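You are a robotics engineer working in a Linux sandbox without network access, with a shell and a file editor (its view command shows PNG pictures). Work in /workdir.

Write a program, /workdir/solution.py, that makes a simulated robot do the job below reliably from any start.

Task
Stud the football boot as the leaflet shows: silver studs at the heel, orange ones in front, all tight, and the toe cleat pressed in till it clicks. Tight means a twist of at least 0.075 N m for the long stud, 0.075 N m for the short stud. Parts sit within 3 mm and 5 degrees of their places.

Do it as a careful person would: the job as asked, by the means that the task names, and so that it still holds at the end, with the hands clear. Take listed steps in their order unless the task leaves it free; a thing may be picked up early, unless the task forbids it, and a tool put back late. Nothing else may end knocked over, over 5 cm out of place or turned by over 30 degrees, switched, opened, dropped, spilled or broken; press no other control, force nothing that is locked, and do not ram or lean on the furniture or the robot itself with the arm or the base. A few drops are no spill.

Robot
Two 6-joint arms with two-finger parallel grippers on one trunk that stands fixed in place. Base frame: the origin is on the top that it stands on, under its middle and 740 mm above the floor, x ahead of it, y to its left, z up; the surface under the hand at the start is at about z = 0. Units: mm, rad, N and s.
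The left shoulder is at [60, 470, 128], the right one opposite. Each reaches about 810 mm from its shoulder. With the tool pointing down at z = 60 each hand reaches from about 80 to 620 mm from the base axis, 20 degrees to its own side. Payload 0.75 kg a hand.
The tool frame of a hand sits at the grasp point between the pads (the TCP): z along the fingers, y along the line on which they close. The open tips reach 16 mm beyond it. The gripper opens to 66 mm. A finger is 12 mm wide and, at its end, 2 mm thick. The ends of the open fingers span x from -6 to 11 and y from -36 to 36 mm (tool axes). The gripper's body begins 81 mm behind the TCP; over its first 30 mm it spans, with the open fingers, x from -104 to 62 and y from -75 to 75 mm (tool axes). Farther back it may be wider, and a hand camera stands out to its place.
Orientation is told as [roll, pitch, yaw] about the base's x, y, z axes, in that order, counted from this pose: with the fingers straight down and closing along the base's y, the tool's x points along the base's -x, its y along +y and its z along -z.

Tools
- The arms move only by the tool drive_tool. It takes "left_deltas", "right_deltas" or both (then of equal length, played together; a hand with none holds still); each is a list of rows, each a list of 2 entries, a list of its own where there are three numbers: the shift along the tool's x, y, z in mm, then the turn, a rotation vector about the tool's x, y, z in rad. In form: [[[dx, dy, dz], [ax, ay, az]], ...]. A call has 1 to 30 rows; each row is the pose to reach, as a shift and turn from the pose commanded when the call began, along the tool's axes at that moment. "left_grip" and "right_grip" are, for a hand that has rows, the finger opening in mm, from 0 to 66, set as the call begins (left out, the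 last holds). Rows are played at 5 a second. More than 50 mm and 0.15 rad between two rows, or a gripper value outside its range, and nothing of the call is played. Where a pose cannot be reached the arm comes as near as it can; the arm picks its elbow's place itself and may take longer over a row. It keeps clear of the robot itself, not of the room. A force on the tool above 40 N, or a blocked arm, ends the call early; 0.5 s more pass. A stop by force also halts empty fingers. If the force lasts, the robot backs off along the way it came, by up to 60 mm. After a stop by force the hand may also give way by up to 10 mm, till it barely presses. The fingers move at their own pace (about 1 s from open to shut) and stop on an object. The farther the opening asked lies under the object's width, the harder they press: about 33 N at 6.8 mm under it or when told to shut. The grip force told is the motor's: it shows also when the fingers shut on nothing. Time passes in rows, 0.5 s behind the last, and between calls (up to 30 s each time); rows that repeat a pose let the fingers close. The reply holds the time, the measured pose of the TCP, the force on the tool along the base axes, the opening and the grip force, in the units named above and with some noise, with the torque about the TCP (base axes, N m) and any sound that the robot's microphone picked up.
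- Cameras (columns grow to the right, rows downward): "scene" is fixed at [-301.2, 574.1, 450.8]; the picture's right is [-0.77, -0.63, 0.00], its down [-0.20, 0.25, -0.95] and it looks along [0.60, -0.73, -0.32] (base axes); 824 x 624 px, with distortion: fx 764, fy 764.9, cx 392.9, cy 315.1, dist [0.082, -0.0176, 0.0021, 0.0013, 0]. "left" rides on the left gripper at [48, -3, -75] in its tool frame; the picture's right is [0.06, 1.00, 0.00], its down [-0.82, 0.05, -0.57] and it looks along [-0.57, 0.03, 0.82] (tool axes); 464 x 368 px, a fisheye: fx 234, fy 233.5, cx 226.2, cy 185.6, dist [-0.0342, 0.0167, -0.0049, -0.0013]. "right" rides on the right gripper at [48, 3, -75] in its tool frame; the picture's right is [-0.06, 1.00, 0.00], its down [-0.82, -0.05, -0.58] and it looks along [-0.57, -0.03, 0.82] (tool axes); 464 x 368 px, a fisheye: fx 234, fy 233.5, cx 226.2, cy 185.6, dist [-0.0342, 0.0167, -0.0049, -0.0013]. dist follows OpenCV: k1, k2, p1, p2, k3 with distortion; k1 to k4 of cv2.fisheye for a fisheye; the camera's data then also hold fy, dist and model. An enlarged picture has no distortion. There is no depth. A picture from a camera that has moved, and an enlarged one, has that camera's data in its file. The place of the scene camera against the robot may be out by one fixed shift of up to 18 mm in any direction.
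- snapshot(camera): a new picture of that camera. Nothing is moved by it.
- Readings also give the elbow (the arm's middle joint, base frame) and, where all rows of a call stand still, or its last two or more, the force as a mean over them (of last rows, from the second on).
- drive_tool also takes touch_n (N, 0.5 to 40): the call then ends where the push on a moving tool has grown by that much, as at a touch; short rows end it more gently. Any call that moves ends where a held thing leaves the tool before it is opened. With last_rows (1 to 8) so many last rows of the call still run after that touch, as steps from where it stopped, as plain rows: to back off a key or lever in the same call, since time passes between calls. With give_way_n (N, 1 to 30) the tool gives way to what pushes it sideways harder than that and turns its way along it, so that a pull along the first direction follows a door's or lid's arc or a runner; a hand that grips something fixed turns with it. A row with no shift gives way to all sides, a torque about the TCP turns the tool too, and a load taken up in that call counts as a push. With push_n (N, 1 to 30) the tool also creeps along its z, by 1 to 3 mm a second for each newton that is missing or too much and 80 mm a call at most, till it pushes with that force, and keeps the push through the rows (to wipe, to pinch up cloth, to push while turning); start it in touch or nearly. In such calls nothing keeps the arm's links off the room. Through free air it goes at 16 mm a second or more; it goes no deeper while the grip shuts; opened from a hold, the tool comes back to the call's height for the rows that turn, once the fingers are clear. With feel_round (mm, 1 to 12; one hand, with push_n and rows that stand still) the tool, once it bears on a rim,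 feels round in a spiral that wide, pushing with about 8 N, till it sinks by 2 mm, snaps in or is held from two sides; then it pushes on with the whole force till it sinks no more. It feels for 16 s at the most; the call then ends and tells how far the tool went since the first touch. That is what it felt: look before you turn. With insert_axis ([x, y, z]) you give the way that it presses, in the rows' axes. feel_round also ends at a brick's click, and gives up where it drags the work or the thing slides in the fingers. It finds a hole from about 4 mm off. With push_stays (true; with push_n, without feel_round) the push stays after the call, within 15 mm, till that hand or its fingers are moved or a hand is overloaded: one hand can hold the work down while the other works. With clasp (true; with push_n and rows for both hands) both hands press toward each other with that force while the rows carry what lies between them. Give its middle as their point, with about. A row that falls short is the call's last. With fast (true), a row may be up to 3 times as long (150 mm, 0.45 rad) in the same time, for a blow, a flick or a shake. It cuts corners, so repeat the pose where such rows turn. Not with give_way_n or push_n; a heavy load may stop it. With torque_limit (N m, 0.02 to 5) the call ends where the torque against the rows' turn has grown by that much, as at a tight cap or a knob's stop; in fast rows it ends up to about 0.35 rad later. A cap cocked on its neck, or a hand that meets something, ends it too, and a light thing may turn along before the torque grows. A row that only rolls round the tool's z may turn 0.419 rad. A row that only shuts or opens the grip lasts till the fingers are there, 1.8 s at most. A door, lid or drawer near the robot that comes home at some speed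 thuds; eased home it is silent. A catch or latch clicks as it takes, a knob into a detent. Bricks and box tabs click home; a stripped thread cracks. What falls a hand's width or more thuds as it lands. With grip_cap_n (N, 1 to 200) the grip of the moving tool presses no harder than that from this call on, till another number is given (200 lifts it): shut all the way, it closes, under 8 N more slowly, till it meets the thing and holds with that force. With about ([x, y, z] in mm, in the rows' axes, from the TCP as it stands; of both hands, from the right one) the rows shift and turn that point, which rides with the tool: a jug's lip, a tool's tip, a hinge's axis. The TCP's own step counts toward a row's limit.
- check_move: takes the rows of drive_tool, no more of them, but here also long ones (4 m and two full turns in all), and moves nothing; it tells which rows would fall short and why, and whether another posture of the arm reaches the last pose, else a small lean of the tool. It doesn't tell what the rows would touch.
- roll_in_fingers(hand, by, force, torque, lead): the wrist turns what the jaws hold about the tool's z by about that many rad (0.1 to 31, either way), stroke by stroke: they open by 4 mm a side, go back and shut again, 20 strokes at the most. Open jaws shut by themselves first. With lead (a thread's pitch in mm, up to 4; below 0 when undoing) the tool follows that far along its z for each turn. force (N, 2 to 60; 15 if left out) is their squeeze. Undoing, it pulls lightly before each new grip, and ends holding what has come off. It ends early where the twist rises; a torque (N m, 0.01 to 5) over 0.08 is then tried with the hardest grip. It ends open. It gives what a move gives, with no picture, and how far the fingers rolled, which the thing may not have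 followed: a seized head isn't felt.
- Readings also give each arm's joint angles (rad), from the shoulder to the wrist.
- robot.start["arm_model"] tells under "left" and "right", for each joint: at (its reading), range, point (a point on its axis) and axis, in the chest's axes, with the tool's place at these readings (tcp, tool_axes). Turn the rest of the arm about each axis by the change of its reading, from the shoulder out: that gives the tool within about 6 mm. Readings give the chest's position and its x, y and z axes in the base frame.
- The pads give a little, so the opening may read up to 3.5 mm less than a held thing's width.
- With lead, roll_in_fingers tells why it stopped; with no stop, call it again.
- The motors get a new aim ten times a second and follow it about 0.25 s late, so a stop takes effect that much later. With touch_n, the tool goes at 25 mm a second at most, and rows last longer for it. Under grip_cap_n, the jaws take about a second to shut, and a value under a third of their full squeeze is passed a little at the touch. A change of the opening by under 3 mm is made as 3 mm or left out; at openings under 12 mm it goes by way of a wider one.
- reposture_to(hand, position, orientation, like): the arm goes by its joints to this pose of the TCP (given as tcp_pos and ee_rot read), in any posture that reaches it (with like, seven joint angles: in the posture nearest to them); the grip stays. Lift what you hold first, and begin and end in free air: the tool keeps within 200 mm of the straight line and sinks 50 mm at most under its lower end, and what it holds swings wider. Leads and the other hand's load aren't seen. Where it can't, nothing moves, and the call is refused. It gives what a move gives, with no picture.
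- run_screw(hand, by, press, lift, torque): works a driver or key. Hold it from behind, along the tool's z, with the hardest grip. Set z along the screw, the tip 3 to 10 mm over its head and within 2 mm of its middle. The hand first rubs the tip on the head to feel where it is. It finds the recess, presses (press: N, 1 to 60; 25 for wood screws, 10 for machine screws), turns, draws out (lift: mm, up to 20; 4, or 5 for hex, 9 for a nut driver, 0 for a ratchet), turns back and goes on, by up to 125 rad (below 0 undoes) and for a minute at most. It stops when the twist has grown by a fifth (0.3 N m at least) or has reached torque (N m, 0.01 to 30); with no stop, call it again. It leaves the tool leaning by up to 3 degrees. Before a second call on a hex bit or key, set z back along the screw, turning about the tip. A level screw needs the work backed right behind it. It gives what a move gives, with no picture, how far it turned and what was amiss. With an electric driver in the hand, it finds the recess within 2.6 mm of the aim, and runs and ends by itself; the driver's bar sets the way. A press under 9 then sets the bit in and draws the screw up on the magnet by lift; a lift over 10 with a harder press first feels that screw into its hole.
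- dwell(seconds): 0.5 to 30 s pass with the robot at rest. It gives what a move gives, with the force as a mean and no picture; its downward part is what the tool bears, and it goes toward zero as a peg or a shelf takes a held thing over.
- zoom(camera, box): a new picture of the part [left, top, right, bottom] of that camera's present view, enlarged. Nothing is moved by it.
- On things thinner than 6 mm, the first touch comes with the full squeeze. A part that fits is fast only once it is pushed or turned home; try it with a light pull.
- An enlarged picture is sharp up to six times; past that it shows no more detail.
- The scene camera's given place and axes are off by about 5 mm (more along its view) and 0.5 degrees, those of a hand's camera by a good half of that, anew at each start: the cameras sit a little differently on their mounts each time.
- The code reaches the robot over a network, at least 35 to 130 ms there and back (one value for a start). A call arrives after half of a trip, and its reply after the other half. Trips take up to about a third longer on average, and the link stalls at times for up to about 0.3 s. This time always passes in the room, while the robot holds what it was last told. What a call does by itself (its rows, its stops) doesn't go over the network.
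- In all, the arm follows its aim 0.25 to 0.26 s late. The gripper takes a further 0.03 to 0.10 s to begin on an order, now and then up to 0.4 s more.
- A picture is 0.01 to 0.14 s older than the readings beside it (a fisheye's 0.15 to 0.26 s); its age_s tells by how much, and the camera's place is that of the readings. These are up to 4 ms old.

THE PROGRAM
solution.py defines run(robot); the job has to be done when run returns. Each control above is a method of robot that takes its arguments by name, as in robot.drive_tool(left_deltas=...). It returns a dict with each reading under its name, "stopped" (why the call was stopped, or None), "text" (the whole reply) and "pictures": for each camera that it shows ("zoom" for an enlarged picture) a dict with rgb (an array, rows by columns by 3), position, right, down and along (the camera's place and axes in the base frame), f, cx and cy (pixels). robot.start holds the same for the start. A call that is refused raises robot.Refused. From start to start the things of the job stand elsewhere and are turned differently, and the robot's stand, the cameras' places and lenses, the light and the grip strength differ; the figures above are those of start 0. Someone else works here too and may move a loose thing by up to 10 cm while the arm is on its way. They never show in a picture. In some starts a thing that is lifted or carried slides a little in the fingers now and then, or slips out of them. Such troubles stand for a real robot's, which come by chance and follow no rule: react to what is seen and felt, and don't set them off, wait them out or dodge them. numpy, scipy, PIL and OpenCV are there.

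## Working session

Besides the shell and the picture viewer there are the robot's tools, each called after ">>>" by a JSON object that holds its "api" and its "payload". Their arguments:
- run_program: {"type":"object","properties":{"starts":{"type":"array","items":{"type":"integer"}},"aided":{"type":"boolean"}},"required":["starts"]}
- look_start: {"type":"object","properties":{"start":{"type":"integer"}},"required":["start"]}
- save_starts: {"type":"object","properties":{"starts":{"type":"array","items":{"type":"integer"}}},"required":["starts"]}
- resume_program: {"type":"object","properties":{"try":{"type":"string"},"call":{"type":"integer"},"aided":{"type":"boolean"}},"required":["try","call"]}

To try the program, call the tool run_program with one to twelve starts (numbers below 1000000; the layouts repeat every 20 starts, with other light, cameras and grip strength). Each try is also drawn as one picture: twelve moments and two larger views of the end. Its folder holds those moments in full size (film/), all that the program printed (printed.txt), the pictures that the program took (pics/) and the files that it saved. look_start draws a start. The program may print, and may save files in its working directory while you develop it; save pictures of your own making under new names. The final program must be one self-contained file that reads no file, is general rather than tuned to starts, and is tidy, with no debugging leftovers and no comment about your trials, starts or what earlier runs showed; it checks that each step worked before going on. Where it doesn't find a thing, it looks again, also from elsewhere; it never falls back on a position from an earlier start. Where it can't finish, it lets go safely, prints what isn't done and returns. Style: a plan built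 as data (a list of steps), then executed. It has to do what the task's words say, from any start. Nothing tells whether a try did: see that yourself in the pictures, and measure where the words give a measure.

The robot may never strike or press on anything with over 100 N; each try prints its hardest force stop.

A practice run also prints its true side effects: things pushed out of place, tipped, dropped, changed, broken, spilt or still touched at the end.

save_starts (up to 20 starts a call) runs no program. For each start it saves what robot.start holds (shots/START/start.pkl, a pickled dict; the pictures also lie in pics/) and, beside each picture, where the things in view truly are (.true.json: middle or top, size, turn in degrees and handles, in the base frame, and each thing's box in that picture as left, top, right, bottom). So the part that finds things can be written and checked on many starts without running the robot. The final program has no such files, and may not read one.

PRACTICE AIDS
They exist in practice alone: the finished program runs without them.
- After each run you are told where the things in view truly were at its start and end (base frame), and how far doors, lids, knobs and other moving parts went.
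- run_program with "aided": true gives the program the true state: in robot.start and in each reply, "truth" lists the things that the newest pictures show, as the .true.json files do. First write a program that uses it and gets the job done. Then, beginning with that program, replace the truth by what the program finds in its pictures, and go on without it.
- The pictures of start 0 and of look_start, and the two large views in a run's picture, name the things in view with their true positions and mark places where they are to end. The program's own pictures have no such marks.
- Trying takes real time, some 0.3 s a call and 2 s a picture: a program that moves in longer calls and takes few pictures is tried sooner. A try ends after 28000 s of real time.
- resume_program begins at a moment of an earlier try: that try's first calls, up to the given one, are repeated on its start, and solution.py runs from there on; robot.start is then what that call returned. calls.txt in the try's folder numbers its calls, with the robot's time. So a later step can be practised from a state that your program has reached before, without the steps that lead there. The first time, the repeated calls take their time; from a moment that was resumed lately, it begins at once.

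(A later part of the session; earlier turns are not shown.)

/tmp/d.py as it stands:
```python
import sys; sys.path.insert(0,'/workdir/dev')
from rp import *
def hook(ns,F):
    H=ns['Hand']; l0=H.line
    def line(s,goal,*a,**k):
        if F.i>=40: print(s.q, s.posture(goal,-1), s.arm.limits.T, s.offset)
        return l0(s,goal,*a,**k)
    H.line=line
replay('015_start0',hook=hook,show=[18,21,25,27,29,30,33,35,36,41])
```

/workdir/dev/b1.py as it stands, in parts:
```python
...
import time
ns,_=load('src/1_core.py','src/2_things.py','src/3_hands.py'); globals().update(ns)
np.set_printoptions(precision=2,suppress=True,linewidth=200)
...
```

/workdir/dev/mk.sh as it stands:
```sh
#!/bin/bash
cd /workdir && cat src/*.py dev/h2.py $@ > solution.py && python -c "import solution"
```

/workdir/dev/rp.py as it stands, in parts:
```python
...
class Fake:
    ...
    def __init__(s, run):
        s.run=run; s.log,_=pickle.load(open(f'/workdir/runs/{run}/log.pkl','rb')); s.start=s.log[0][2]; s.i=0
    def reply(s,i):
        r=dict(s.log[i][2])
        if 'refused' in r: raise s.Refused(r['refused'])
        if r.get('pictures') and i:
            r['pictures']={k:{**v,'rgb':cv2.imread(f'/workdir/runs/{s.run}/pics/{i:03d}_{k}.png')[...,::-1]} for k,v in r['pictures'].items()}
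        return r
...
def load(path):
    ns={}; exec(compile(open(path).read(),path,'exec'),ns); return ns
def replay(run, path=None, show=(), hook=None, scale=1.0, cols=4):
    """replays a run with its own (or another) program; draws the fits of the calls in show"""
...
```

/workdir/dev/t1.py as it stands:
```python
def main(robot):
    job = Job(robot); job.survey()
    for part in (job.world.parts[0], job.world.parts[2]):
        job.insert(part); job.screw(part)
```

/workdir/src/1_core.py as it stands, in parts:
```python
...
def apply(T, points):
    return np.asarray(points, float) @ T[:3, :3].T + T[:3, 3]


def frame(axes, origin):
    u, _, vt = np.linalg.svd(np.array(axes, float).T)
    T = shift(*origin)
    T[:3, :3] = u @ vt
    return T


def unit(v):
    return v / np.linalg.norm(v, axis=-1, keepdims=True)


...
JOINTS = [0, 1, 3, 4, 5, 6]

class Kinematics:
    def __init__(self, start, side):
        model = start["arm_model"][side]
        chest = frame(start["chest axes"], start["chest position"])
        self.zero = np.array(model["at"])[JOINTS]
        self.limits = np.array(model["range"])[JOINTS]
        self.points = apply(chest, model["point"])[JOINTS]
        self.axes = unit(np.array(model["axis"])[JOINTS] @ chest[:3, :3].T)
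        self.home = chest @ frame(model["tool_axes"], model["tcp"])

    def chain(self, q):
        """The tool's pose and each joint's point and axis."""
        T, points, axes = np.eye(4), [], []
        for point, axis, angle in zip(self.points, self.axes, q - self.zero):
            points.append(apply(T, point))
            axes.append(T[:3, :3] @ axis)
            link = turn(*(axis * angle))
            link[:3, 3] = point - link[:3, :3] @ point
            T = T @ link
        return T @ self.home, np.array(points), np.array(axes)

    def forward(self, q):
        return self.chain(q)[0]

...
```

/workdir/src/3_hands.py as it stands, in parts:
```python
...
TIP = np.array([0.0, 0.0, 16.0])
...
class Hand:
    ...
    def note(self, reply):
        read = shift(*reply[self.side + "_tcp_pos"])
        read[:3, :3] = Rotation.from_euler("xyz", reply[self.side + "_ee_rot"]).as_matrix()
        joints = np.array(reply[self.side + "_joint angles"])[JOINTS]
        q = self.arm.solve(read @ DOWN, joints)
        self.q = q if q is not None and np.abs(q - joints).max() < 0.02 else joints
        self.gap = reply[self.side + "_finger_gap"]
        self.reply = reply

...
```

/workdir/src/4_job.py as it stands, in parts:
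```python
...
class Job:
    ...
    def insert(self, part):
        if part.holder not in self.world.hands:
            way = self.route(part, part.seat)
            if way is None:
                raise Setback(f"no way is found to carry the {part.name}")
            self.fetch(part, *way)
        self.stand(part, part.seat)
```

View /workdir/pics/m.png

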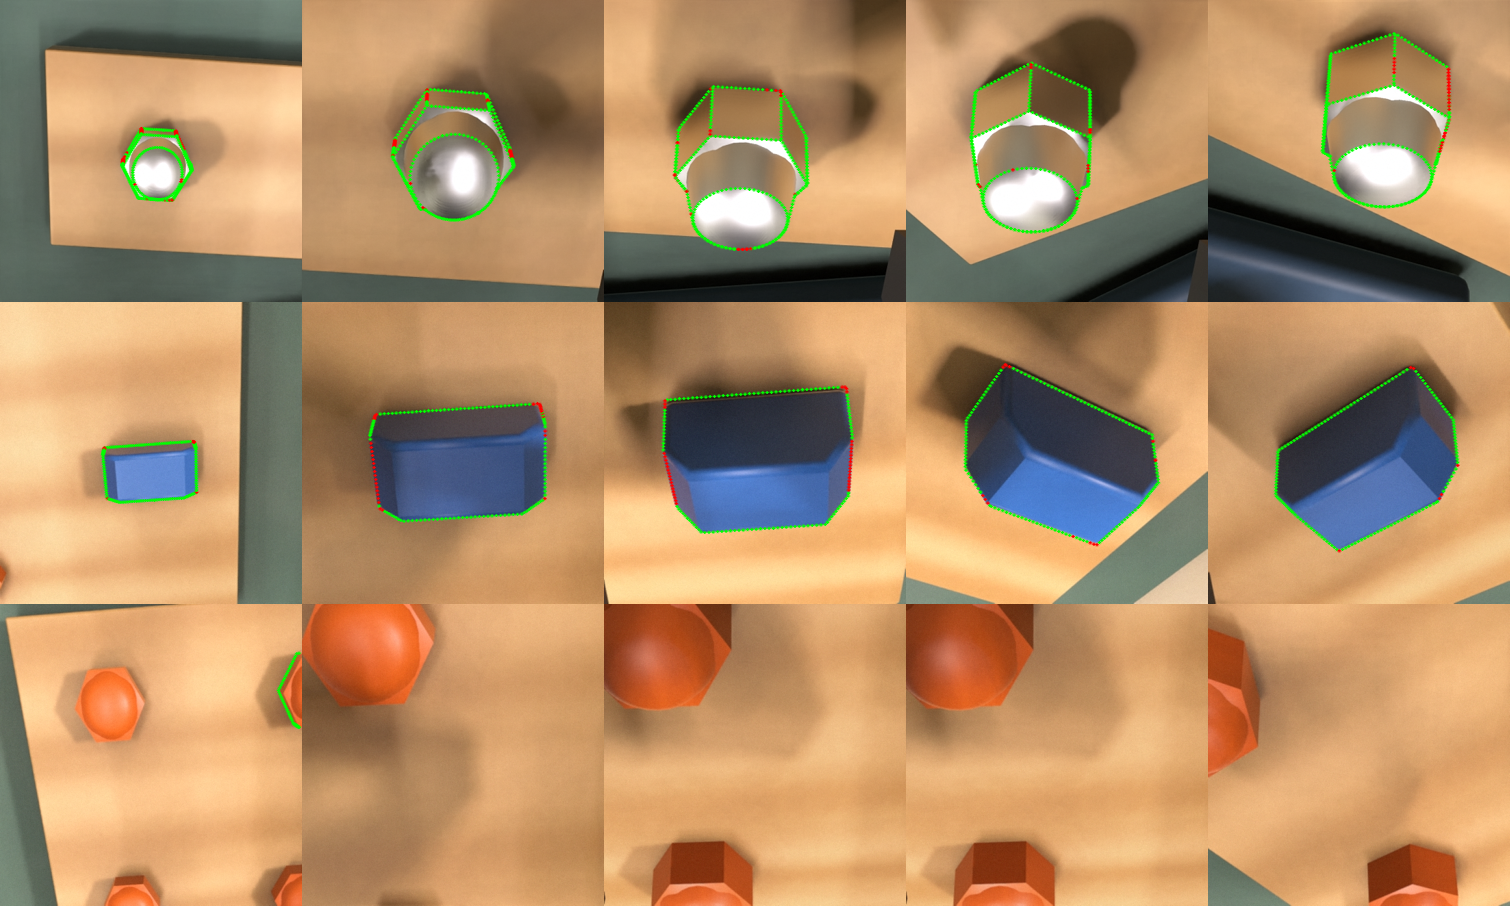

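```bash
cd /workdir && ls runs/015_start0/pics | tr '\n' ' '; head -12 runs/015_start0/calls.txt; python -c "
import pickle
log,_=pickle.load(open('runs/015_start0/log.pkl','rb'))
print([(i,n,list(r.get('pictures',{}))) for i,(n,k,r) in enumerate(log)][:14])"
```

```text
000_left.json 000_left.png 000_right.json 000_right.png 000_scene.json 000_scene.png 001_left.json 001_left.png 002_zoom.json 002_zoom.png 003_zoom.json 003_zoom.png 004_right.json 004_right.png 005_zoom.json 005_zoom.png 006_zoom.json 006_zoom.png 010_left.json 010_left.png 012_left.json 012_left.png 015_left.json 015_left.png 017_left.json 017_left.png 019_left.json 019_left.png 020_zoom.json 020_zoom.png 024_zoom.json 024_zoom.png 029_zoom.json 029_zoom.png 031_left.json 031_left.png 033_zoom.json 033_zoom.png 034_left.json 034_left.png 038_left.json 038_left.png 040_left.json 040_left.png 041_zoom.json 041_zoom.png 046_left.json 046_left.png 1 0.1 s snapshot
2 0.2 s zoom
3 0.5 s zoom
4 0.6 s snapshot
5 0.8 s zoom
6 0.8 s zoom
7 3.6 s drive_tool
8 6.6 s drive_tool
9 6.7 s snapshot
10 10.2 s drive_tool
11 10.3 s snapshot
12 13.6 s drive_tool
[(0, 'start', ['scene', 'right', 'left']), (1, 'snapshot', ['left']), (2, 'zoom', ['zoom']), (3, 'zoom', ['zoom']), (4, 'snapshot', ['right']), (5, 'zoom', ['zoom']), (6, 'zoom', ['zoom']), (7, 'drive_tool', []), (8, 'drive_tool', []), (9, 'snapshot', ['left']), (10, 'drive_tool', []), (11, 'snapshot', ['left']), (12, 'drive_tool', []), (13, 'snapshot', ['left'])]
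```

```bash
cd /workdir && python - <<'EOF'
p='dev/rp.py'; s=open(p).read()
s=s.replace("s.start=s.log[0][2]; s.i=0\n","""s.start=s.log[0][2]; s.i=0
        fs=sorted((f for f in glob.glob(f'/workdir/runs/{run}/pics/*.png')),key=lambda f:int(f.split('/')[-1].split('_')[0]))
        idx=[i for i,(n,k,r) in enumerate(s.log) if i and r.get('pictures')]
        s.files=dict(zip(idx,fs[len(fs)-len(idx):]))
""")
s=s.replace("cv2.imread(f'/workdir/runs/{s.run}/pics/{i:03d}_{k}.png')","cv2.imread(s.files[i])")
open(p,'w').write(s)
EOF
python /tmp/d.py 2>&1 | tail -22 | cut -c1-200
```

```text
  File "/tmp/d.py", line 9, in <module>
    replay('015_start0',hook=hook,show=[18,21,25,27,29,30,33,35,36,41])
    ~~~~~~^^^^^^^^^^^^^^^^^^^^^^^^^^^^^^^^^^^^^^^^^^^^^^^^^^^^^^^^^^^^^
  File "/workdir/dev/rp.py", line 52, in replay
    try: ns.get('main',ns['_main'])(ns['REC'])
         ~~~~~~~~~~~~~~~~~~~~~~~~~~^^^^^^^^^^^
  File "/workdir/runs/015_start0/solution.py", line 1191, in main
    job.insert(part); job.screw(part)
                      ~~~~~~~~~^^^^^^
  File "/workdir/runs/015_start0/solution.py", line 1152, in g
    r = f(s, *a, **k)
  File "/workdir/runs/015_start0/solution.py", line 1072, in screw
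    hand.move(hand.drawn_in(up(22, goal(hand.q[5]))))
    ~~~~~~~~~^^^^^^^^^^^^^^^^^^^^^^^^^^^^^^^^^^^^^^^^
  File "/workdir/runs/015_start0/solution.py", line 665, in move
    self.follow(self.line(goal, stride), **options)
                ~~~~~~~~~^^^^^^^^^^^^^^
  File "/tmp/d.py", line 7, in line
    return l0(s,goal,*a,**k)
  File "/workdir/runs/015_start0/solution.py", line 661, in line
    raise Setback("a pose is out of reach")
Setback: a pose is out of reach
```

View /workdir/pics/m.png

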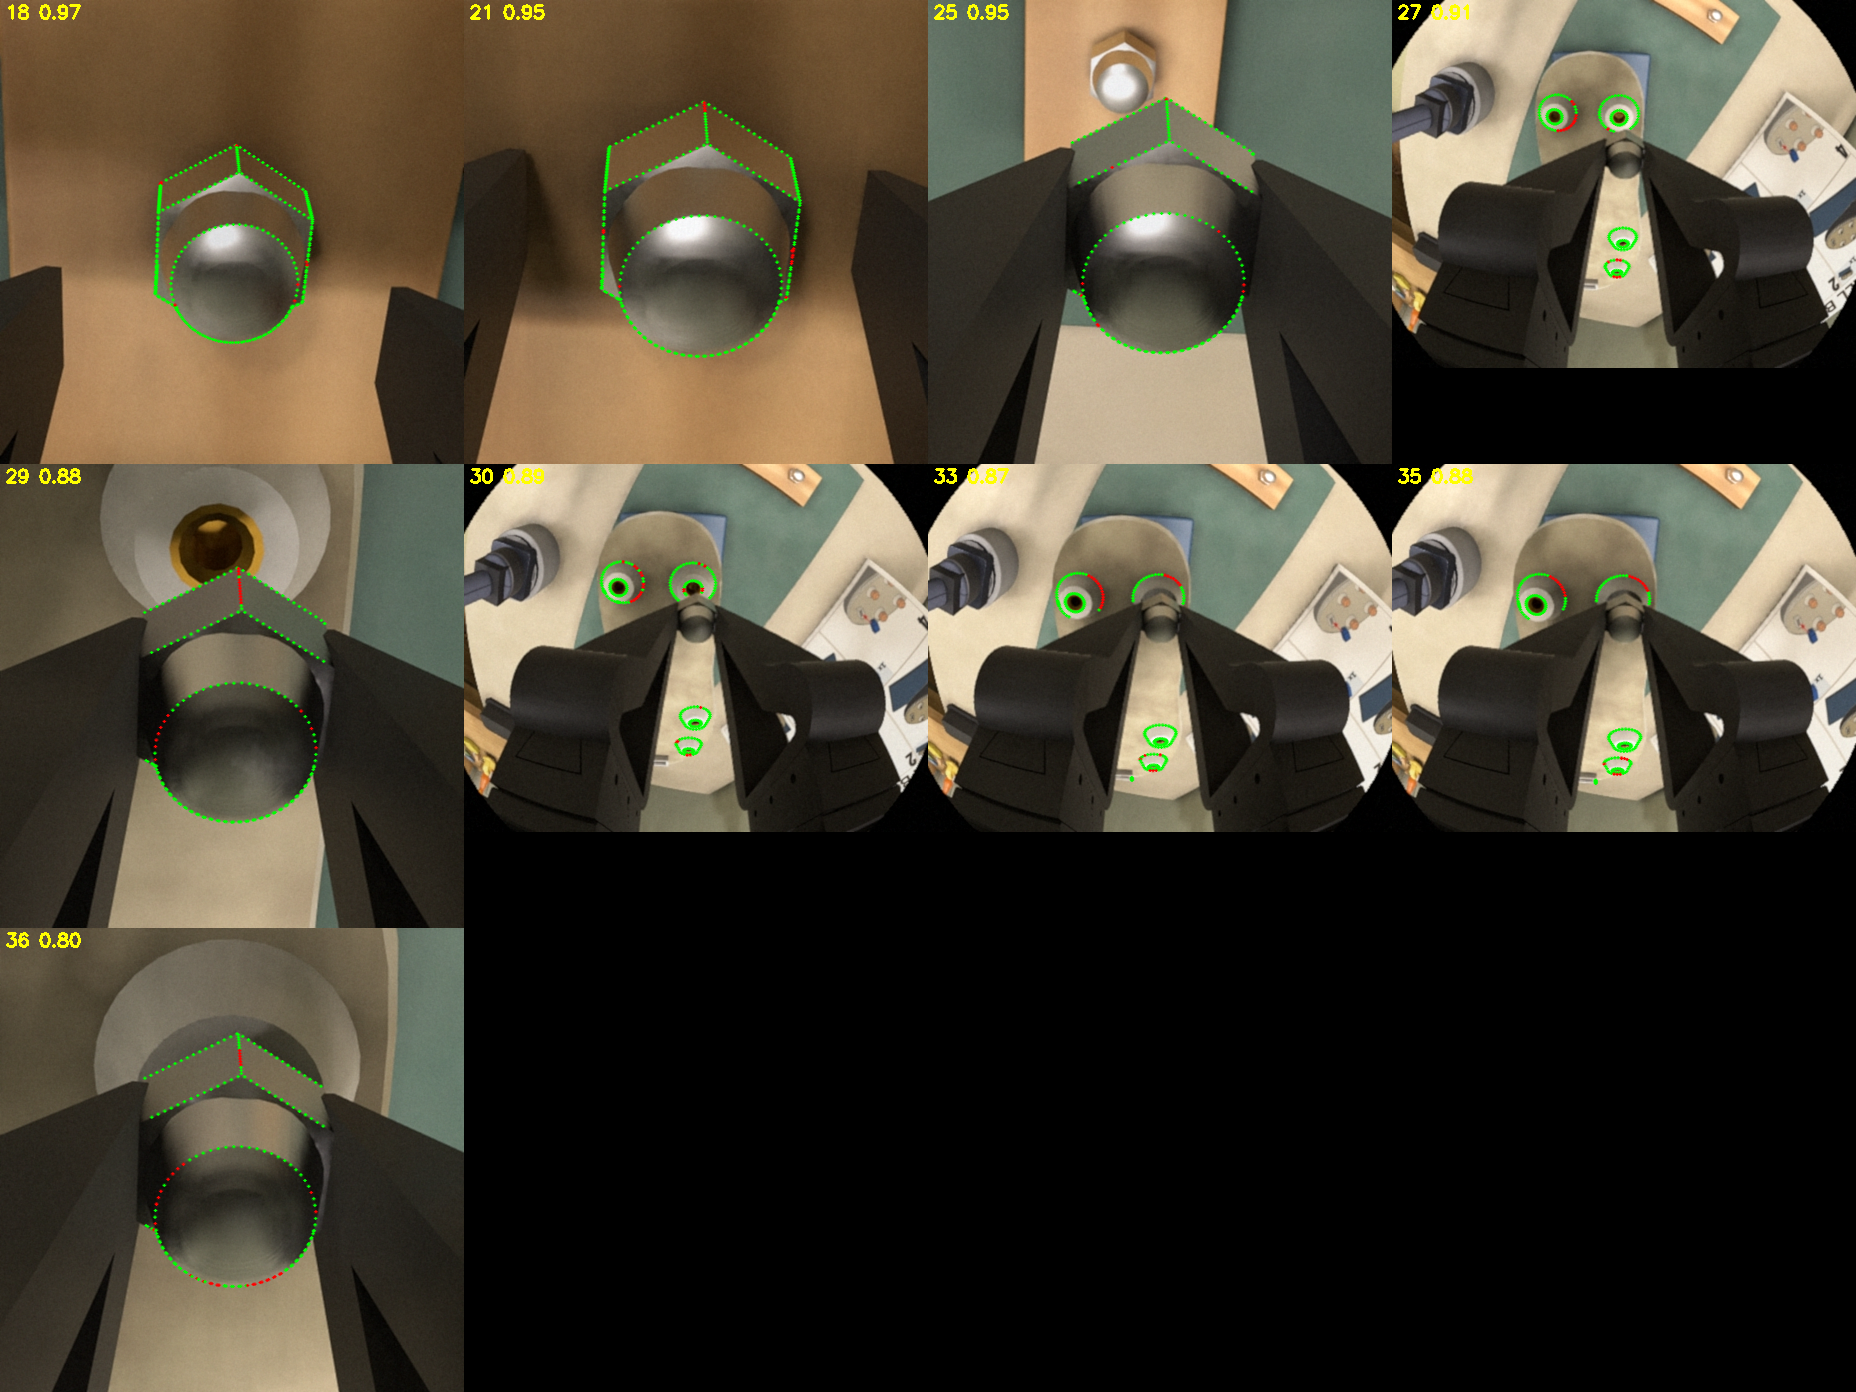

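```bash
cd /workdir && python /tmp/d.py 2>/dev/null | cut -c1-200
```

```text
[1.21 0.12 1.43 0.03 1.59 2.16] [ 1.21  0.11  1.5   0.03  1.52 -2.03] [[-3.05 -1.82  0.03 -3.05 -1.83 -3.05]
 [ 3.05  1.22  3.11  3.05  2.2   3.05]] [ 0.    0.01 -0.01 -0.04  0.01 -0.01]
```

```bash
cd /workdir && python - <<'EOF'
p='src/1_core.py'; s=open(p).read()
old=s[s.index("class Kinematics:"):s.index("    def chain(self")]
new='''class Kinematics:
    """An arm's joints, from the shoulder out. The last one counts as the tool turns about its z."""

    def __init__(self, start, side):
        model = start["arm_model"][side]
        chest = frame(start["chest axes"], start["chest position"])
        self.home = chest @ frame(model["tool_axes"], model["tcp"])
        self.points = apply(chest, model["point"])[JOINTS]
        axes = unit(np.array(model["axis"])[JOINTS] @ chest[:3, :3].T)
        self.sense = np.r_[np.ones(5), np.sign(axes[5] @ self.home[:3, 2])]
        self.axes = axes * self.sense[:, None]
        self.zero = np.array(model["at"])[JOINTS] * self.sense
        self.limits = np.sort(np.array(model["range"])[JOINTS] * self.sense[:, None])

'''
s=s.replace(old,new); open(p,'w').write(s)
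p='src/3_hands.py'; s=open(p).read()
s=s.replace('''"_joint angles"])[JOINTS]
''','''"_joint angles"])[JOINTS] * self.arm.sense
''')
open(p,'w').write(s)
EOF
dev/mk.sh dev/t1.py
```

```text
(no output)
```

>>> {"api": "run_program", "payload": {"starts": [0], "aided": true}}

```text
start 0: the program ran to its end; ended at 167 s after 116 calls; force stops 1, the hardest at 40 N; side effects: boot stud6 is still touched; picture: runs/016_start0/film.png
truly, at the start (base frame, mm): mounted football boot middle [220.0, 5.0, 85.0], turned -65.0 degrees; long stud middle [255.0, 240.0, 25.0], turned -90.0 degrees; long stud middle [195.0, 240.0, 25.0], turned -90.0 degrees; short stud middle [270.0, -180.0, 23.0], turned -90.0 degrees; short stud middle [215.0, -180.0, 23.0], turned -90.0 degrees; short stud middle [270.0, -235.0, 23.0], turned -90.0 degrees; short stud middle [215.0, -235.0, 23.0], turned -90.0 degrees; toe cleat middle [160.0, -207.0, 24.0], turned -90.0 degrees; stud kit board middle [225.0, 25.0, 10.0], turned -90.0 degrees; stud leaflet middle [520.0, 25.0, 133.0], turned -90.0 degrees
truly, at the end (base frame, mm): mounted football boot middle [224.0, 7.0, 85.0], turned -65.0 degrees; long stud middle [255.0, 240.0, 25.0], turned -90.0 degrees; long stud middle [202.0, 103.0, 168.0], turned 146.0 degrees; short stud middle [270.0, -180.0, 23.0], turned -90.0 degrees; short stud middle [215.0, -180.0, 23.0], turned -90.0 degrees; short stud middle [270.0, -235.0, 23.0], turned -90.0 degrees; short stud middle [261.0, 0.0, 171.0], turned -50.0 degrees; toe cleat middle [160.0, -207.0, 24.0], turned -90.0 degrees; stud kit board middle [225.0, 25.0, 10.0], turned -90.0 degrees; stud leaflet middle [520.0, 25.0, 133.0], turned -90.0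 degrees
le
    self.move(goal, 12.0)
    ~~~~~~~~~^^^^^^^^^^^^
  File "solution.py", line 669, in move
    self.follow(self.line(goal, stride), **options)
    ~~~~~~~~~~~^^^^^^^^^^^^^^^^^^^^^^^^^^^^^^^^^^^^
  File "solution.py", line 652, in follow
    self.drive(aims + [aims[-1], path[-1]], **options)
    ~~~~~~~~~~^^^^^^^^^^^^^^^^^^^^^^^^^^^^^^^^^^^^^^^^
  File "solution.py", line 642, in drive
    raise Setback(stopped)
<run_path>.Setback: stopped in row 3 (right hand): the force on the tool passed its limit at 40 N (the readings are from after the stop); the commanded pose is now the measured one

 116  167.0 !! SETBACK stopped in row 3 (right hand): the force on the tool passed its limit at 40 N (the read
 116  167.0 END real 206.52
```

```bash
cd /workdir && sed -n '28,140p' runs/016_start0/log.txt | cut -c1-215 | sed 's/  */ /g'
```

```text
 38 37.8 measure silver stud share 0.77 step [ 0.12 0.02 -0.18 -0. -0.57 -0.03] local [ 2.96 0.07 18. 179.74 0.41] in tool [ 2.96 0.07 18. ] [([198.0, 101.0, 173.0], -155.0, 0)]
 39 39.8 grip (28.0,) q7 -0.07 F [-0.5, 3.4, -2.4] T [-0.17, -0.11, -0.03] gap 27.90 0.10
 40 41.5 SCREW silver stud
 42 46.5 track l boot True share 0.94 n 153 step [-0.94 1.54 0.25] pose [221.23 6.14 163.05 -65.77 0.44]
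 44 47.9 track l boot True share 0.94 n 165 step [-0.6 -0.59 0.04] pose [220.89 6.13 163.05 -65.89 0.34]
 45 47.9 measure silver stud share 0.92 step [-0.41 -0.12 -0.69 0.39 0.18 -0.38] local [-97.11 20.78 4.31 -0.38 0.43] in tool [-1.13 0.93 39.87] [([198.0, 101.0, 173.0], -155.0, 0)]
 46 49.8 settle l [ 0.37 0.16 -0.47]
 47 53.8 roll [2.93 0.41 3. 0.7 ] q7 2.91 F [-1.7, 1.7, 0.1] T [-0.19, -0.02, 0.01] gap 15.00 19.20 tip [198.91 103.73 169.17]
 48 57.5 roll [-2.33] q7 -2.31 F [-1.4, 2.1, -2.3] T [-0.16, 0.0, 0.03] gap 25.80 0.20 tip [200.03 103.5 169.46]
 49 57.5 track l boot True share 0.67 n 124 step [3.61 0.67 1.7 ] pose [221.87 4.93 163.05 -65.91 0.39]
 50 57.5 measure silver stud share 0.87 step [-1.75 3.8 -0.32 0.52 0.33 -1.28] local [-101.29 20.47 3.35 68.4 0.84] in tool [-0.22 0.08 18.37] [([198.0, 102.0, 172.0], -86.0, 0)]
 52 60.5 settle l [ 0.12 -0.27 -0.47]
 53 64.5 roll [2.93 0.41 3. 0.7 ] q7 2.91 F [-0.3, 1.1, -0.4] T [-0.2, 0.05, 0.05] gap 15.00 19.50 tip [198.66 105.34 167.5 ]
 54 68.4 roll [-2.32] q7 -2.31 F [-0.1, -0.6, -1.2] T [0.0, -0.02, -0.03] gap 25.80 0.00 tip [199.39 106.07 167.72]
 55 68.4 track l boot True share 0.90 n 140 step [-4.29 0.68 -1.27] pose [220.96 7.15 163.05 -65.62 0.4 ]
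 56 68.4 measure silver stud share 0.87 step [-2.15 -3.65 0.7 -0.24 0.07 -0.73] local [-97.09 21.09 3.33 128.15 0.67] in tool [-0.09 0.08 18.22] [([198.0, 102.0, 172.0], -26.0, 0)]
 60 73.5 settle l [-0.55 0.29 0.2 ]
 61 77.6 roll [2.93 0.41 3. 0.7 ] q7 2.92 F [-1.5, 1.7, 0.5] T [-0.13, 0.06, 0.02] gap 15.00 19.80 tip [198.59 104.61 168.17]
 62 81.4 roll [-2.32] q7 -2.30 F [-0.3, -0.5, -0.3] T [0.07, -0.01, -0.01] gap 25.80 0.10 tip [199.5 104.4 168.37]
 63 81.4 track l boot True share 0.64 n 132 step [3.1 0.43 0.26] pose [221.26 4.82 163.03 -65.44 0.38]
 64 81.4 measure silver stud share 0.93 step [ 3.3 -0.42 0.33 -0.03 -0.19 -0.78] local [-100.42 21.02 3.03 -172.29 0.84] in tool [-0.29 -0.25 18.37] [([198.0, 102.0, 171.0], 34.0, 0)]
 65 83.1 settle l [ 0.28 0.01 -0.53]
 66 87.0 roll [2.93 0.41 3. 0.7 ] q7 2.92 F [0.1, -0.4, -0.9] T [-0.1, -0.01, 0.04] gap 15.00 19.30 tip [197.61 104.62 166.95]
 67 90.9 roll [-2.32] q7 -2.31 F [-0.1, 1.2, -2.0] T [-0.05, -0.07, -0.03] gap 25.80 0.00 tip [198.55 105.15 167.57]
 68 90.9 track l boot True share 0.92 n 138 step [-3.32 0.73 0.17] pose [221.79 7.76 163.04 -64.99 0.37]
 69 90.9 measure silver stud share 0.90 step [-1.26 3.12 -0.01 0.03 0.05 -0.08] local [ -97.07 21.02 2.3 -112.06 0.81] in tool [ 0.09 -0.12 17.99] [([198.0, 102.0, 170.0], 94.0, 0)]
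 70 92.5 settle l [-0.02 0.07 0.1 ]
 71 96.5 roll [2.93 0.41 3. 0.7 ] q7 2.92 F [-1.0, 0.2, 0.2] T [-0.15, -0.01, 0.05] gap 15.00 19.60 tip [198.4 104.51 166.84]
 72 100.4 roll [-2.32] q7 -2.31 F [-0.5, 1.4, -1.3] T [-0.05, 0.01, 0.0] gap 25.80 0.10 tip [199.55 104.4 167.05]
 73 100.4 track l boot True share 0.91 n 138 step [ 0.28 1.08 -0.21] pose [222.89 7.84 163.02 -64.39 0.38]
 74 100.4 measure silver stud share 0.93 step [-0.04 0. -0.12 0.14 0.02 -0.63] local [-97.11 21.06 1.51 -52.7 0.78] in tool [-0.36 -0.21 18.78] [([198.0, 102.0, 170.0], 154.0, 0)]
 76 103.1 settle l [0.12 0.13 0.16]
 77 107.1 roll [2.93 0.41 3. 0.7 ] q7 2.92 F [0.3, -1.1, 0.2] T [0.04, 0.07, 0.02] gap 15.00 19.10 tip [198.74 104.46 166.33]
 78 110.8 roll [-2.32] q7 -2.30 F [0.9, -1.1, -0.5] T [0.15, -0.02, -0.01] gap 25.80 0.10 tip [199.58 104.57 166.34]
 79 110.8 track l boot True share 0.63 n 135 step [ 2.55 0.45 -0.19] pose [222.63 5.72 162.98 -64.39 0.37]
 80 110.8 measure silver stud share 0.91 step [-2.52 0.17 0.38 -0.03 0.16 0.04] local [-99.63 20.92 1.25 7.13 0.88] in tool [-0.1 -0.27 18.51] [([198.0, 102.0, 169.0], -146.0, 0)]
 84 116.0 settle l [-0.24 -0.22 0.31]
 85 120.0 roll [2.93 0.41 3. 0.7 ] q7 2.92 F [-0.3, 0.1, 0.2] T [-0.15, 0.09, 0.05] gap 15.00 19.30 tip [197.3 104.23 166.09]
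 86 123.9 roll [-2.32] q7 -2.32 F [0.2, -1.3, 0.4] T [0.0, 0.03, -0.01] gap 25.80 0.00 tip [198.54 104.39 166.4 ]
 87 123.9 track l boot True share 0.92 n 142 step [-2.75 -0.22 0.4 ] pose [222.12 7.8 163. -64.33 0.36]
 88 123.9 measure silver stud share 0.93 step [ 1.08 -2.38 -0.25 -0.05 -0.02 0.11] local [-97.03 21. 0.3 67.16 0.83] in tool [-0.13 0.42 18.73] [([198.0, 102.0, 168.0], -86.0, 0)]
 90 126.6 settle l [-0.01 -0.31 0.62]
 91 130.7 drive: stopped in row 16 (left hand): the torque grew by the amount asked; the commanded pose is now the measured one | stopped in row 16 (left hand): the torque grew by the amount asked; the commande
 91 130.7 roll [2.93 0.2 3. 0.7 ] q7 -0.03 F [-1.2, 0.7, -0.6] T [0.18, 0.01, 0.01] gap 15.30 19.90 tip [198.66 102.77 165.82]
 92 133.1 roll [-2.13] q7 -2.12 F [0.1, 2.0, -1.1] T [-0.04, 0.01, -0.01] gap 26.20 0.30 tip [198.97 102.25 165.92]
 93 133.1 track l boot True share 0.88 n 176 step [1.28 4.65 0.27] pose [225.09 8.52 162.99 -62.08 0.4 ]
 94 133.1 measure silver stud share 0.92 step [-0.24 0.11 -0.23 0.12 0.05 1.12] local [-97.05 21.27 -0.22 -62.97 0.83] in tool [-1.84 0.79 19.16] [([198.0, 102.0, 168.0], 147.0, 0)]
 95 135.2 INSERT orange stud
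 95 135.2 route orange stud ('right', array([ -1.15, 1.99, 17.5 , -60. , 0. ]), 16.0)
 95 135.2 FETCH orange stud right 
 98 145.7 track r kit board True share 1.00 n 202 step [-13.45 14.08 7.08] pose [224.21 25.34 0. -0.61 0.03]
 100 149.4 track r kit board True share 1.00 n 193 step [ 1.44 -0.34 0.29] pose [224.53 25.27 0. -0.56 0.03]
 102 151.1 track r kit board True share 0.99 n 150 step [ 1.49 -0.32 -0.5 ] pose [225.01 25.73 -0. -0.5 0.03]
 103 151.1 measure orange stud share 1.00 step [-0.68 0.2 0.11 0.32 -0.06 0.06] local [ -10.68 -259.8 20.11 0.06 0.33] in tool [ 2.73 0.21 40.84] [([215.0, -235.0, 23.0], -90.0, 0)]
 105 154.2 settle r [ 0.17 -0.63 -0.62]
 106 154.2 measure orange stud share 0.96 step [ 0.26 -0.56 -0.19 -0. 0.03 0.05] local [ -10.41 -260.35 19.91 0.11 0.32] in tool [ 2.28 -0.11 17.08] [([215.0, -235.0, 23.0], -90.0, 0)]
 107 155.5 settle r [0.48 0.1 0.59]
 108 157.4 grip (5.0, 4) q7 -1.11 F [-0.7, 1.5, 2.3] T [-0.21, 0.07, 0.04] gap 15.00 29.40
 110 160.0 measure orange stud share 1.00 step [ 0.06 -0.08 -0.39 -0.52 -0.36 -0.11] local [ 2.4 -0.01 17.89 -59.89 0.63] in tool [ 2.4 -0.01 17.89] [([216.0, -236.0, 213.0], -91.0, 0)]
 110 160.0 STAND orange stud 
 110 160.0 HOVER orange stud 
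 112 163.8 track r boot True share 0.90 n 262 step [-0.09 -6.4 -0.47] pose [216.28 4.82 161.69 -63.14 0.25]
 114 165.6 measure orange stud share 0.99 step [ 0.01 -0.01 0.06 -0.02 -0.07 -0.06] local [ 2.41 -0.02 17.83 -59.83 0.69] in tool [ 2.41 -0.02 17.83] [([261.0, 1.0, 178.0], -50.0, 2)]
 115 165.6 track r boot True share 0.88 n 248 step [ 0.42 -0.01 1.61] pose [215.7 4.63 161.56 -63.36 0.26]
 116 167.0 drive: stopped in row 3 (right hand): the force on the tool passed its limit at 40 N (the readings are from after the stop); the commanded pose is now the measured one | stops so far: 1, the hardest a
 116 167.0 !! SETBACK stopped in row 3 (right hand): the force on the tool passed its limit at 40 N (the readings are from after the stop); the commanded pose is now the measured one
 116 167.0 Traceback (most recent call last):
 File "solution.py", line 1186, in run
 try: globals().get("main", _main)(REC)
 ~~~~~~~~~~~~~~~~~~~~~~~~~~~~^^^^^
 File "solution.py", line 1195, in main
 job.insert(part); job.screw(part)
 ~~~~~~~~~~^^^^^^
 File "solution.py", line 1156, in g
 r = f(s, *a, **k)
 File "solution.py", line 1114, in insert
 self.stand(part, part.seat)
 ~~~~~~~~~~^^^^^^^^^^^^^^^^^
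 File "solution.py", line 1156, in g
 r = f(s, *a, **k)
 File "solution.py", line 1036, in stand
 seat = self.hover(part, seat)
 File "solution.py", line 1156, in g
 r = f(s, *a, **k)
 File "solution.py", line 1027, in hover
 hand.settle(over(part.shape.depth + 3), 0.6)
 ~~~~~~~~~~~^^^^^^^^^^^^^^^^^^^^^^^^^^^^^^^^^
 File "solution.py", line 1156, in g
 r = f(s, *a, **k)
 File "solution.py", line 677, in settle
 self.move(goal, 12.0)
 ~~~~~~~~~^^^^^^^^^^^^
 File "solution.py", line 669, in move
 self.follow(self.line(goal, stride), **options)
 ~~~~~~~~~~~^^^^^^^^^^^^^^^^^^^^^^^^^^^^^^^^^^^^
 File "solution.py", line 652, in follow
 self.drive(aims + [aims[-1], path[-1]], **options)
 ~~~~~~~~~~^^^^^^^^^^^^^^^^^^^^^^^^^^^^^^^^^^^^^^^^
 File "solution.py", line 642, in drive
 raise Setback(stopped)
<run_path>.Setback: stopped in row 3 (right hand): the force on the tool passed its limit at 40 N (the readings are from after the stop); the commanded pose is now the measured one

 116 167.0 END real 206.52
```

```bash
cd /workdir && python dev/rp.py 016_start0 49,55,63,93,112,114,115,103 - 1.0
```

```text
shown
```

View /workdir/pics/m.png

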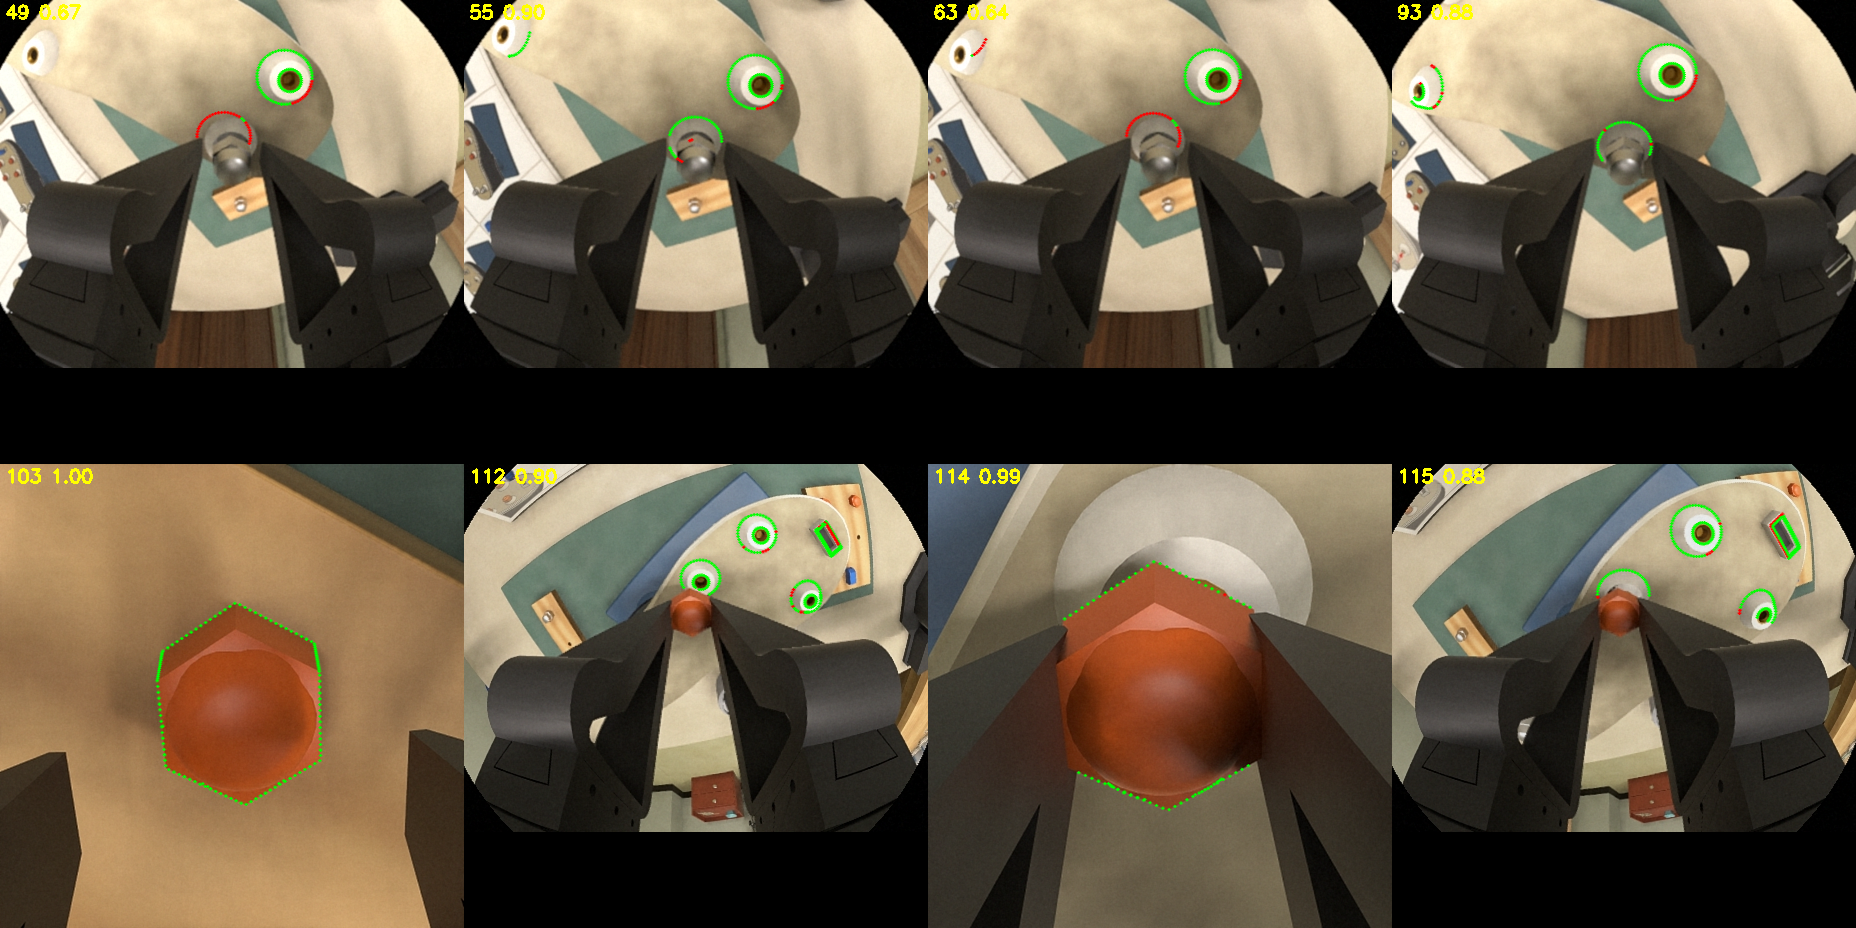

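```bash
cd /workdir && cat > /tmp/d.py <<'EOF'
import sys; sys.path.insert(0,'/workdir/dev')
from rp import *
def hook(ns,F):
    H=ns['Hand']; l0=H.follow; apply=ns['apply']; TIP=ns['TIP']
    def follow(s,path,*a,**k):
        q0=s.q.copy(); a0=s.aim.copy()
        try: l0(s,path,*a,**k)
        finally:
            f=lambda q: apply(s.arm.forward(q),TIP)
            if F.i>94 or F.i<20: print(F.i,s.side[0],len(path),'dq',np.round(path[-1]-q0,3),'miss q',np.round(1e3*(s.q-path[-1])),'mm',f(s.q)-f(path[-1]),'aim0-q0',apply(a0,TIP)-f(q0), 'q',s.q)
    H.follow=follow
try: replay('016_start0',hook=hook)
except Exception as e: print(e)
EOF
python /tmp/d.py 2>/dev/null | cut -c1-250 | sed 's/  */ /g'
```

```text
7 r 9 dq [-0.96 -0.47 0.76 -0. -0.29 -0.96] miss q [-13. 3. 6. 13. -3. -9.] mm [ 0.09 -0.91 -2.7 ] aim0-q0 [0. 0. 0.] q [ 0.06 -0.28 1.74 0.01 1.69 0.06]
8 l 10 dq [ 0.12 0.18 -0.23 -0. 0.04 1.05] miss q [ 2. -1. 3. -3. 1. 0.] mm [-0.47 0.34 -0.5 ] aim0-q0 [0. 0. 0.] q [ 1.17 0.53 0.61 -0. 2. 0. ]
10 l 11 dq [-0.29 -0.85 1.19 0.02 -0.34 -0. ] miss q [-5. -4. 4. 8. -6. 7.] mm [-0.34 -0.25 -0.19] aim0-q0 [ 0.33 -0.24 0.35] q [ 0.88 -0.33 1.81 0.02 1.65 0.01]
12 l 10 dq [ 0.15 0.04 0.07 0.01 -0.1 -1.03] miss q [-2. -3. 5. -1. -3. 0.] mm [ 0.36 0.76 -0.68] aim0-q0 [0.08 0.03 0.15] q [ 1.03 -0.3 1.88 0.03 1.55 -1.02]
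14 l 4 dq [-0. 0.06 0.29 0. -0.36 0. ] miss q [-1. -0. -1. -3. 0. -2.] mm [0.86 0.23 0.3 ] aim0-q0 [-0.25 -0.53 0.48] q [ 1.02 -0.24 2.17 0.03 1.2 -1.02]
16 l 3 dq [-0. 0.11 0.14 0.01 -0.25 0.01] miss q [ 1. -0. -5. -3. 5. -3.] mm [ 0.72 -0.61 1.31] aim0-q0 [-0.6 -0.16 -0.21] q [ 1.02 -0.13 2.31 0.03 0.95 -1.02]
19 l 3 dq [ 0.01 0.05 0.05 -0.01 -0.1 -0.01] miss q [ 0. -5. 2. -2. 3. -3.] mm [-0.27 1.03 0.75] aim0-q0 [-0.5 0.43 -0.92] q [ 1.03 -0.08 2.36 0.02 0.85 -1.04]
95 l 4 dq [-0. -0.01 -0.15 0. 0.16 0. ] miss q [ 1. 3. 7. 1. -10. -6.] mm [-0.06 -1.09 -3.42] aim0-q0 [ 0.01 1.94 -0.55] q [ 1.2 0.1 1.45 0.04 1.57 -2.13]
96 l 19 dq [-1.14 -0.39 0.29 0. 0.11 2.04] miss q [-24. 5. 7. 27. -1. 19.] mm [-0.2 0.86 -3.27] aim0-q0 [ 0.44 -0.27 2.42] q [ 0.04 -0.29 1.75 0.07 1.67 -0.07]
97 r 11 dq [ 0.95 0.02 0.1 -0.01 -0.13 -1.14] miss q [ 7. 3. 6. -7. -3. 5.] mm [-0.45 -0.16 -2.6 ] aim0-q0 [-0.02 0.18 1.89] q [ 1.02 -0.25 1.84 -0.01 1.56 -1.07]
99 r 4 dq [-0. 0.06 0.29 0.03 -0.39 -0.04] miss q [ 3. 4. -2. -3. 3. 7.] mm [-0.23 -0.07 -0.71] aim0-q0 [0.19 0.19 1.82] q [ 1.01 -0.19 2.14 0.02 1.18 -1.11]
101 r 3 dq [-0.01 0.11 0.13 0. -0.24 -0.01] miss q [ 4. 2. -1. -4. -0. 4.] mm [-0.38 0.52 -0.29] aim0-q0 [0.16 0.05 0.5 ] q [ 1.01 -0.09 2.27 0.01 0.93 -1.11]
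104 r 2 dq [-0.01 0.05 0.04 0.01 -0.09 -0. ] miss q [-0. -1. 3. -1. 1. -0.] mm [-0.59 -1.36 -0.53] aim0-q0 [-0.26 -0.04 0.2 ] q [ 1.01 -0.04 2.31 0.02 0.84 -1.11]
105 r 1 dq [ 0. 0. -0. 0. -0. 0.] miss q [ 0. 0. 2. -4. -3. 3.] mm [ 0.16 -0.63 -0.63] aim0-q0 [0.42 0.95 0.37] q [ 1.01 -0.03 2.31 0.02 0.84 -1.11]
107 r 1 dq [-0. -0. -0. 0. 0. -0.01] miss q [ 1. 1. -3. -3. 4. 3.] mm [0.46 0.11 0.57] aim0-q0 [-0.11 0.44 0.44] q [ 1.01 -0.03 2.3 0.02 0.84 -1.11]
109 r 8 dq [ 0. -0.23 -0.46 -0. 0.69 0. ] miss q [-2. -1. 10. 0. -6. 2.] mm [-0.08 -1.25 -2.69] aim0-q0 [-0.33 -0.32 -0.4 ] q [ 1. -0.27 1.86 0.02 1.52 -1.11]
111 r 12 dq [ 0.17 0.93 -1.31 0. 0.38 -0.6 ] miss q [ -4. 8. -22. -0. 15. -0.] mm [ 1.65 -0.93 2.16] aim0-q0 [0.06 0.87 1.88] q [ 1.17 0.68 0.53 0.02 1.91 -1.71]
113 r 2 dq [ 0.01 -0.11 0.29 0.01 -0.18 0.05] miss q [-2. 28. -2. -3. -1. 0.] mm [ 2.11 1.42 -13.67] aim0-q0 [-1.32 0.23 1.53] q [ 1.17 0.6 0.81 0.03 1.73 -1.65]
116 r 1 dq [-0. -0.04 0.08 0.01 -0.07 0. ] miss q [ 1. 22. -16. -5. 11. 1.] mm [ 1.18 1.02 -6.23] aim0-q0 [-1.46 -0.96 9.57] q [ 1.18 0.57 0.88 0.03 1.68 -1.65]
stopped in row 3 (right hand): the force on the tool passed its limit at 40 N (the readings are from after the stop); the commanded pose is now the measured one
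```

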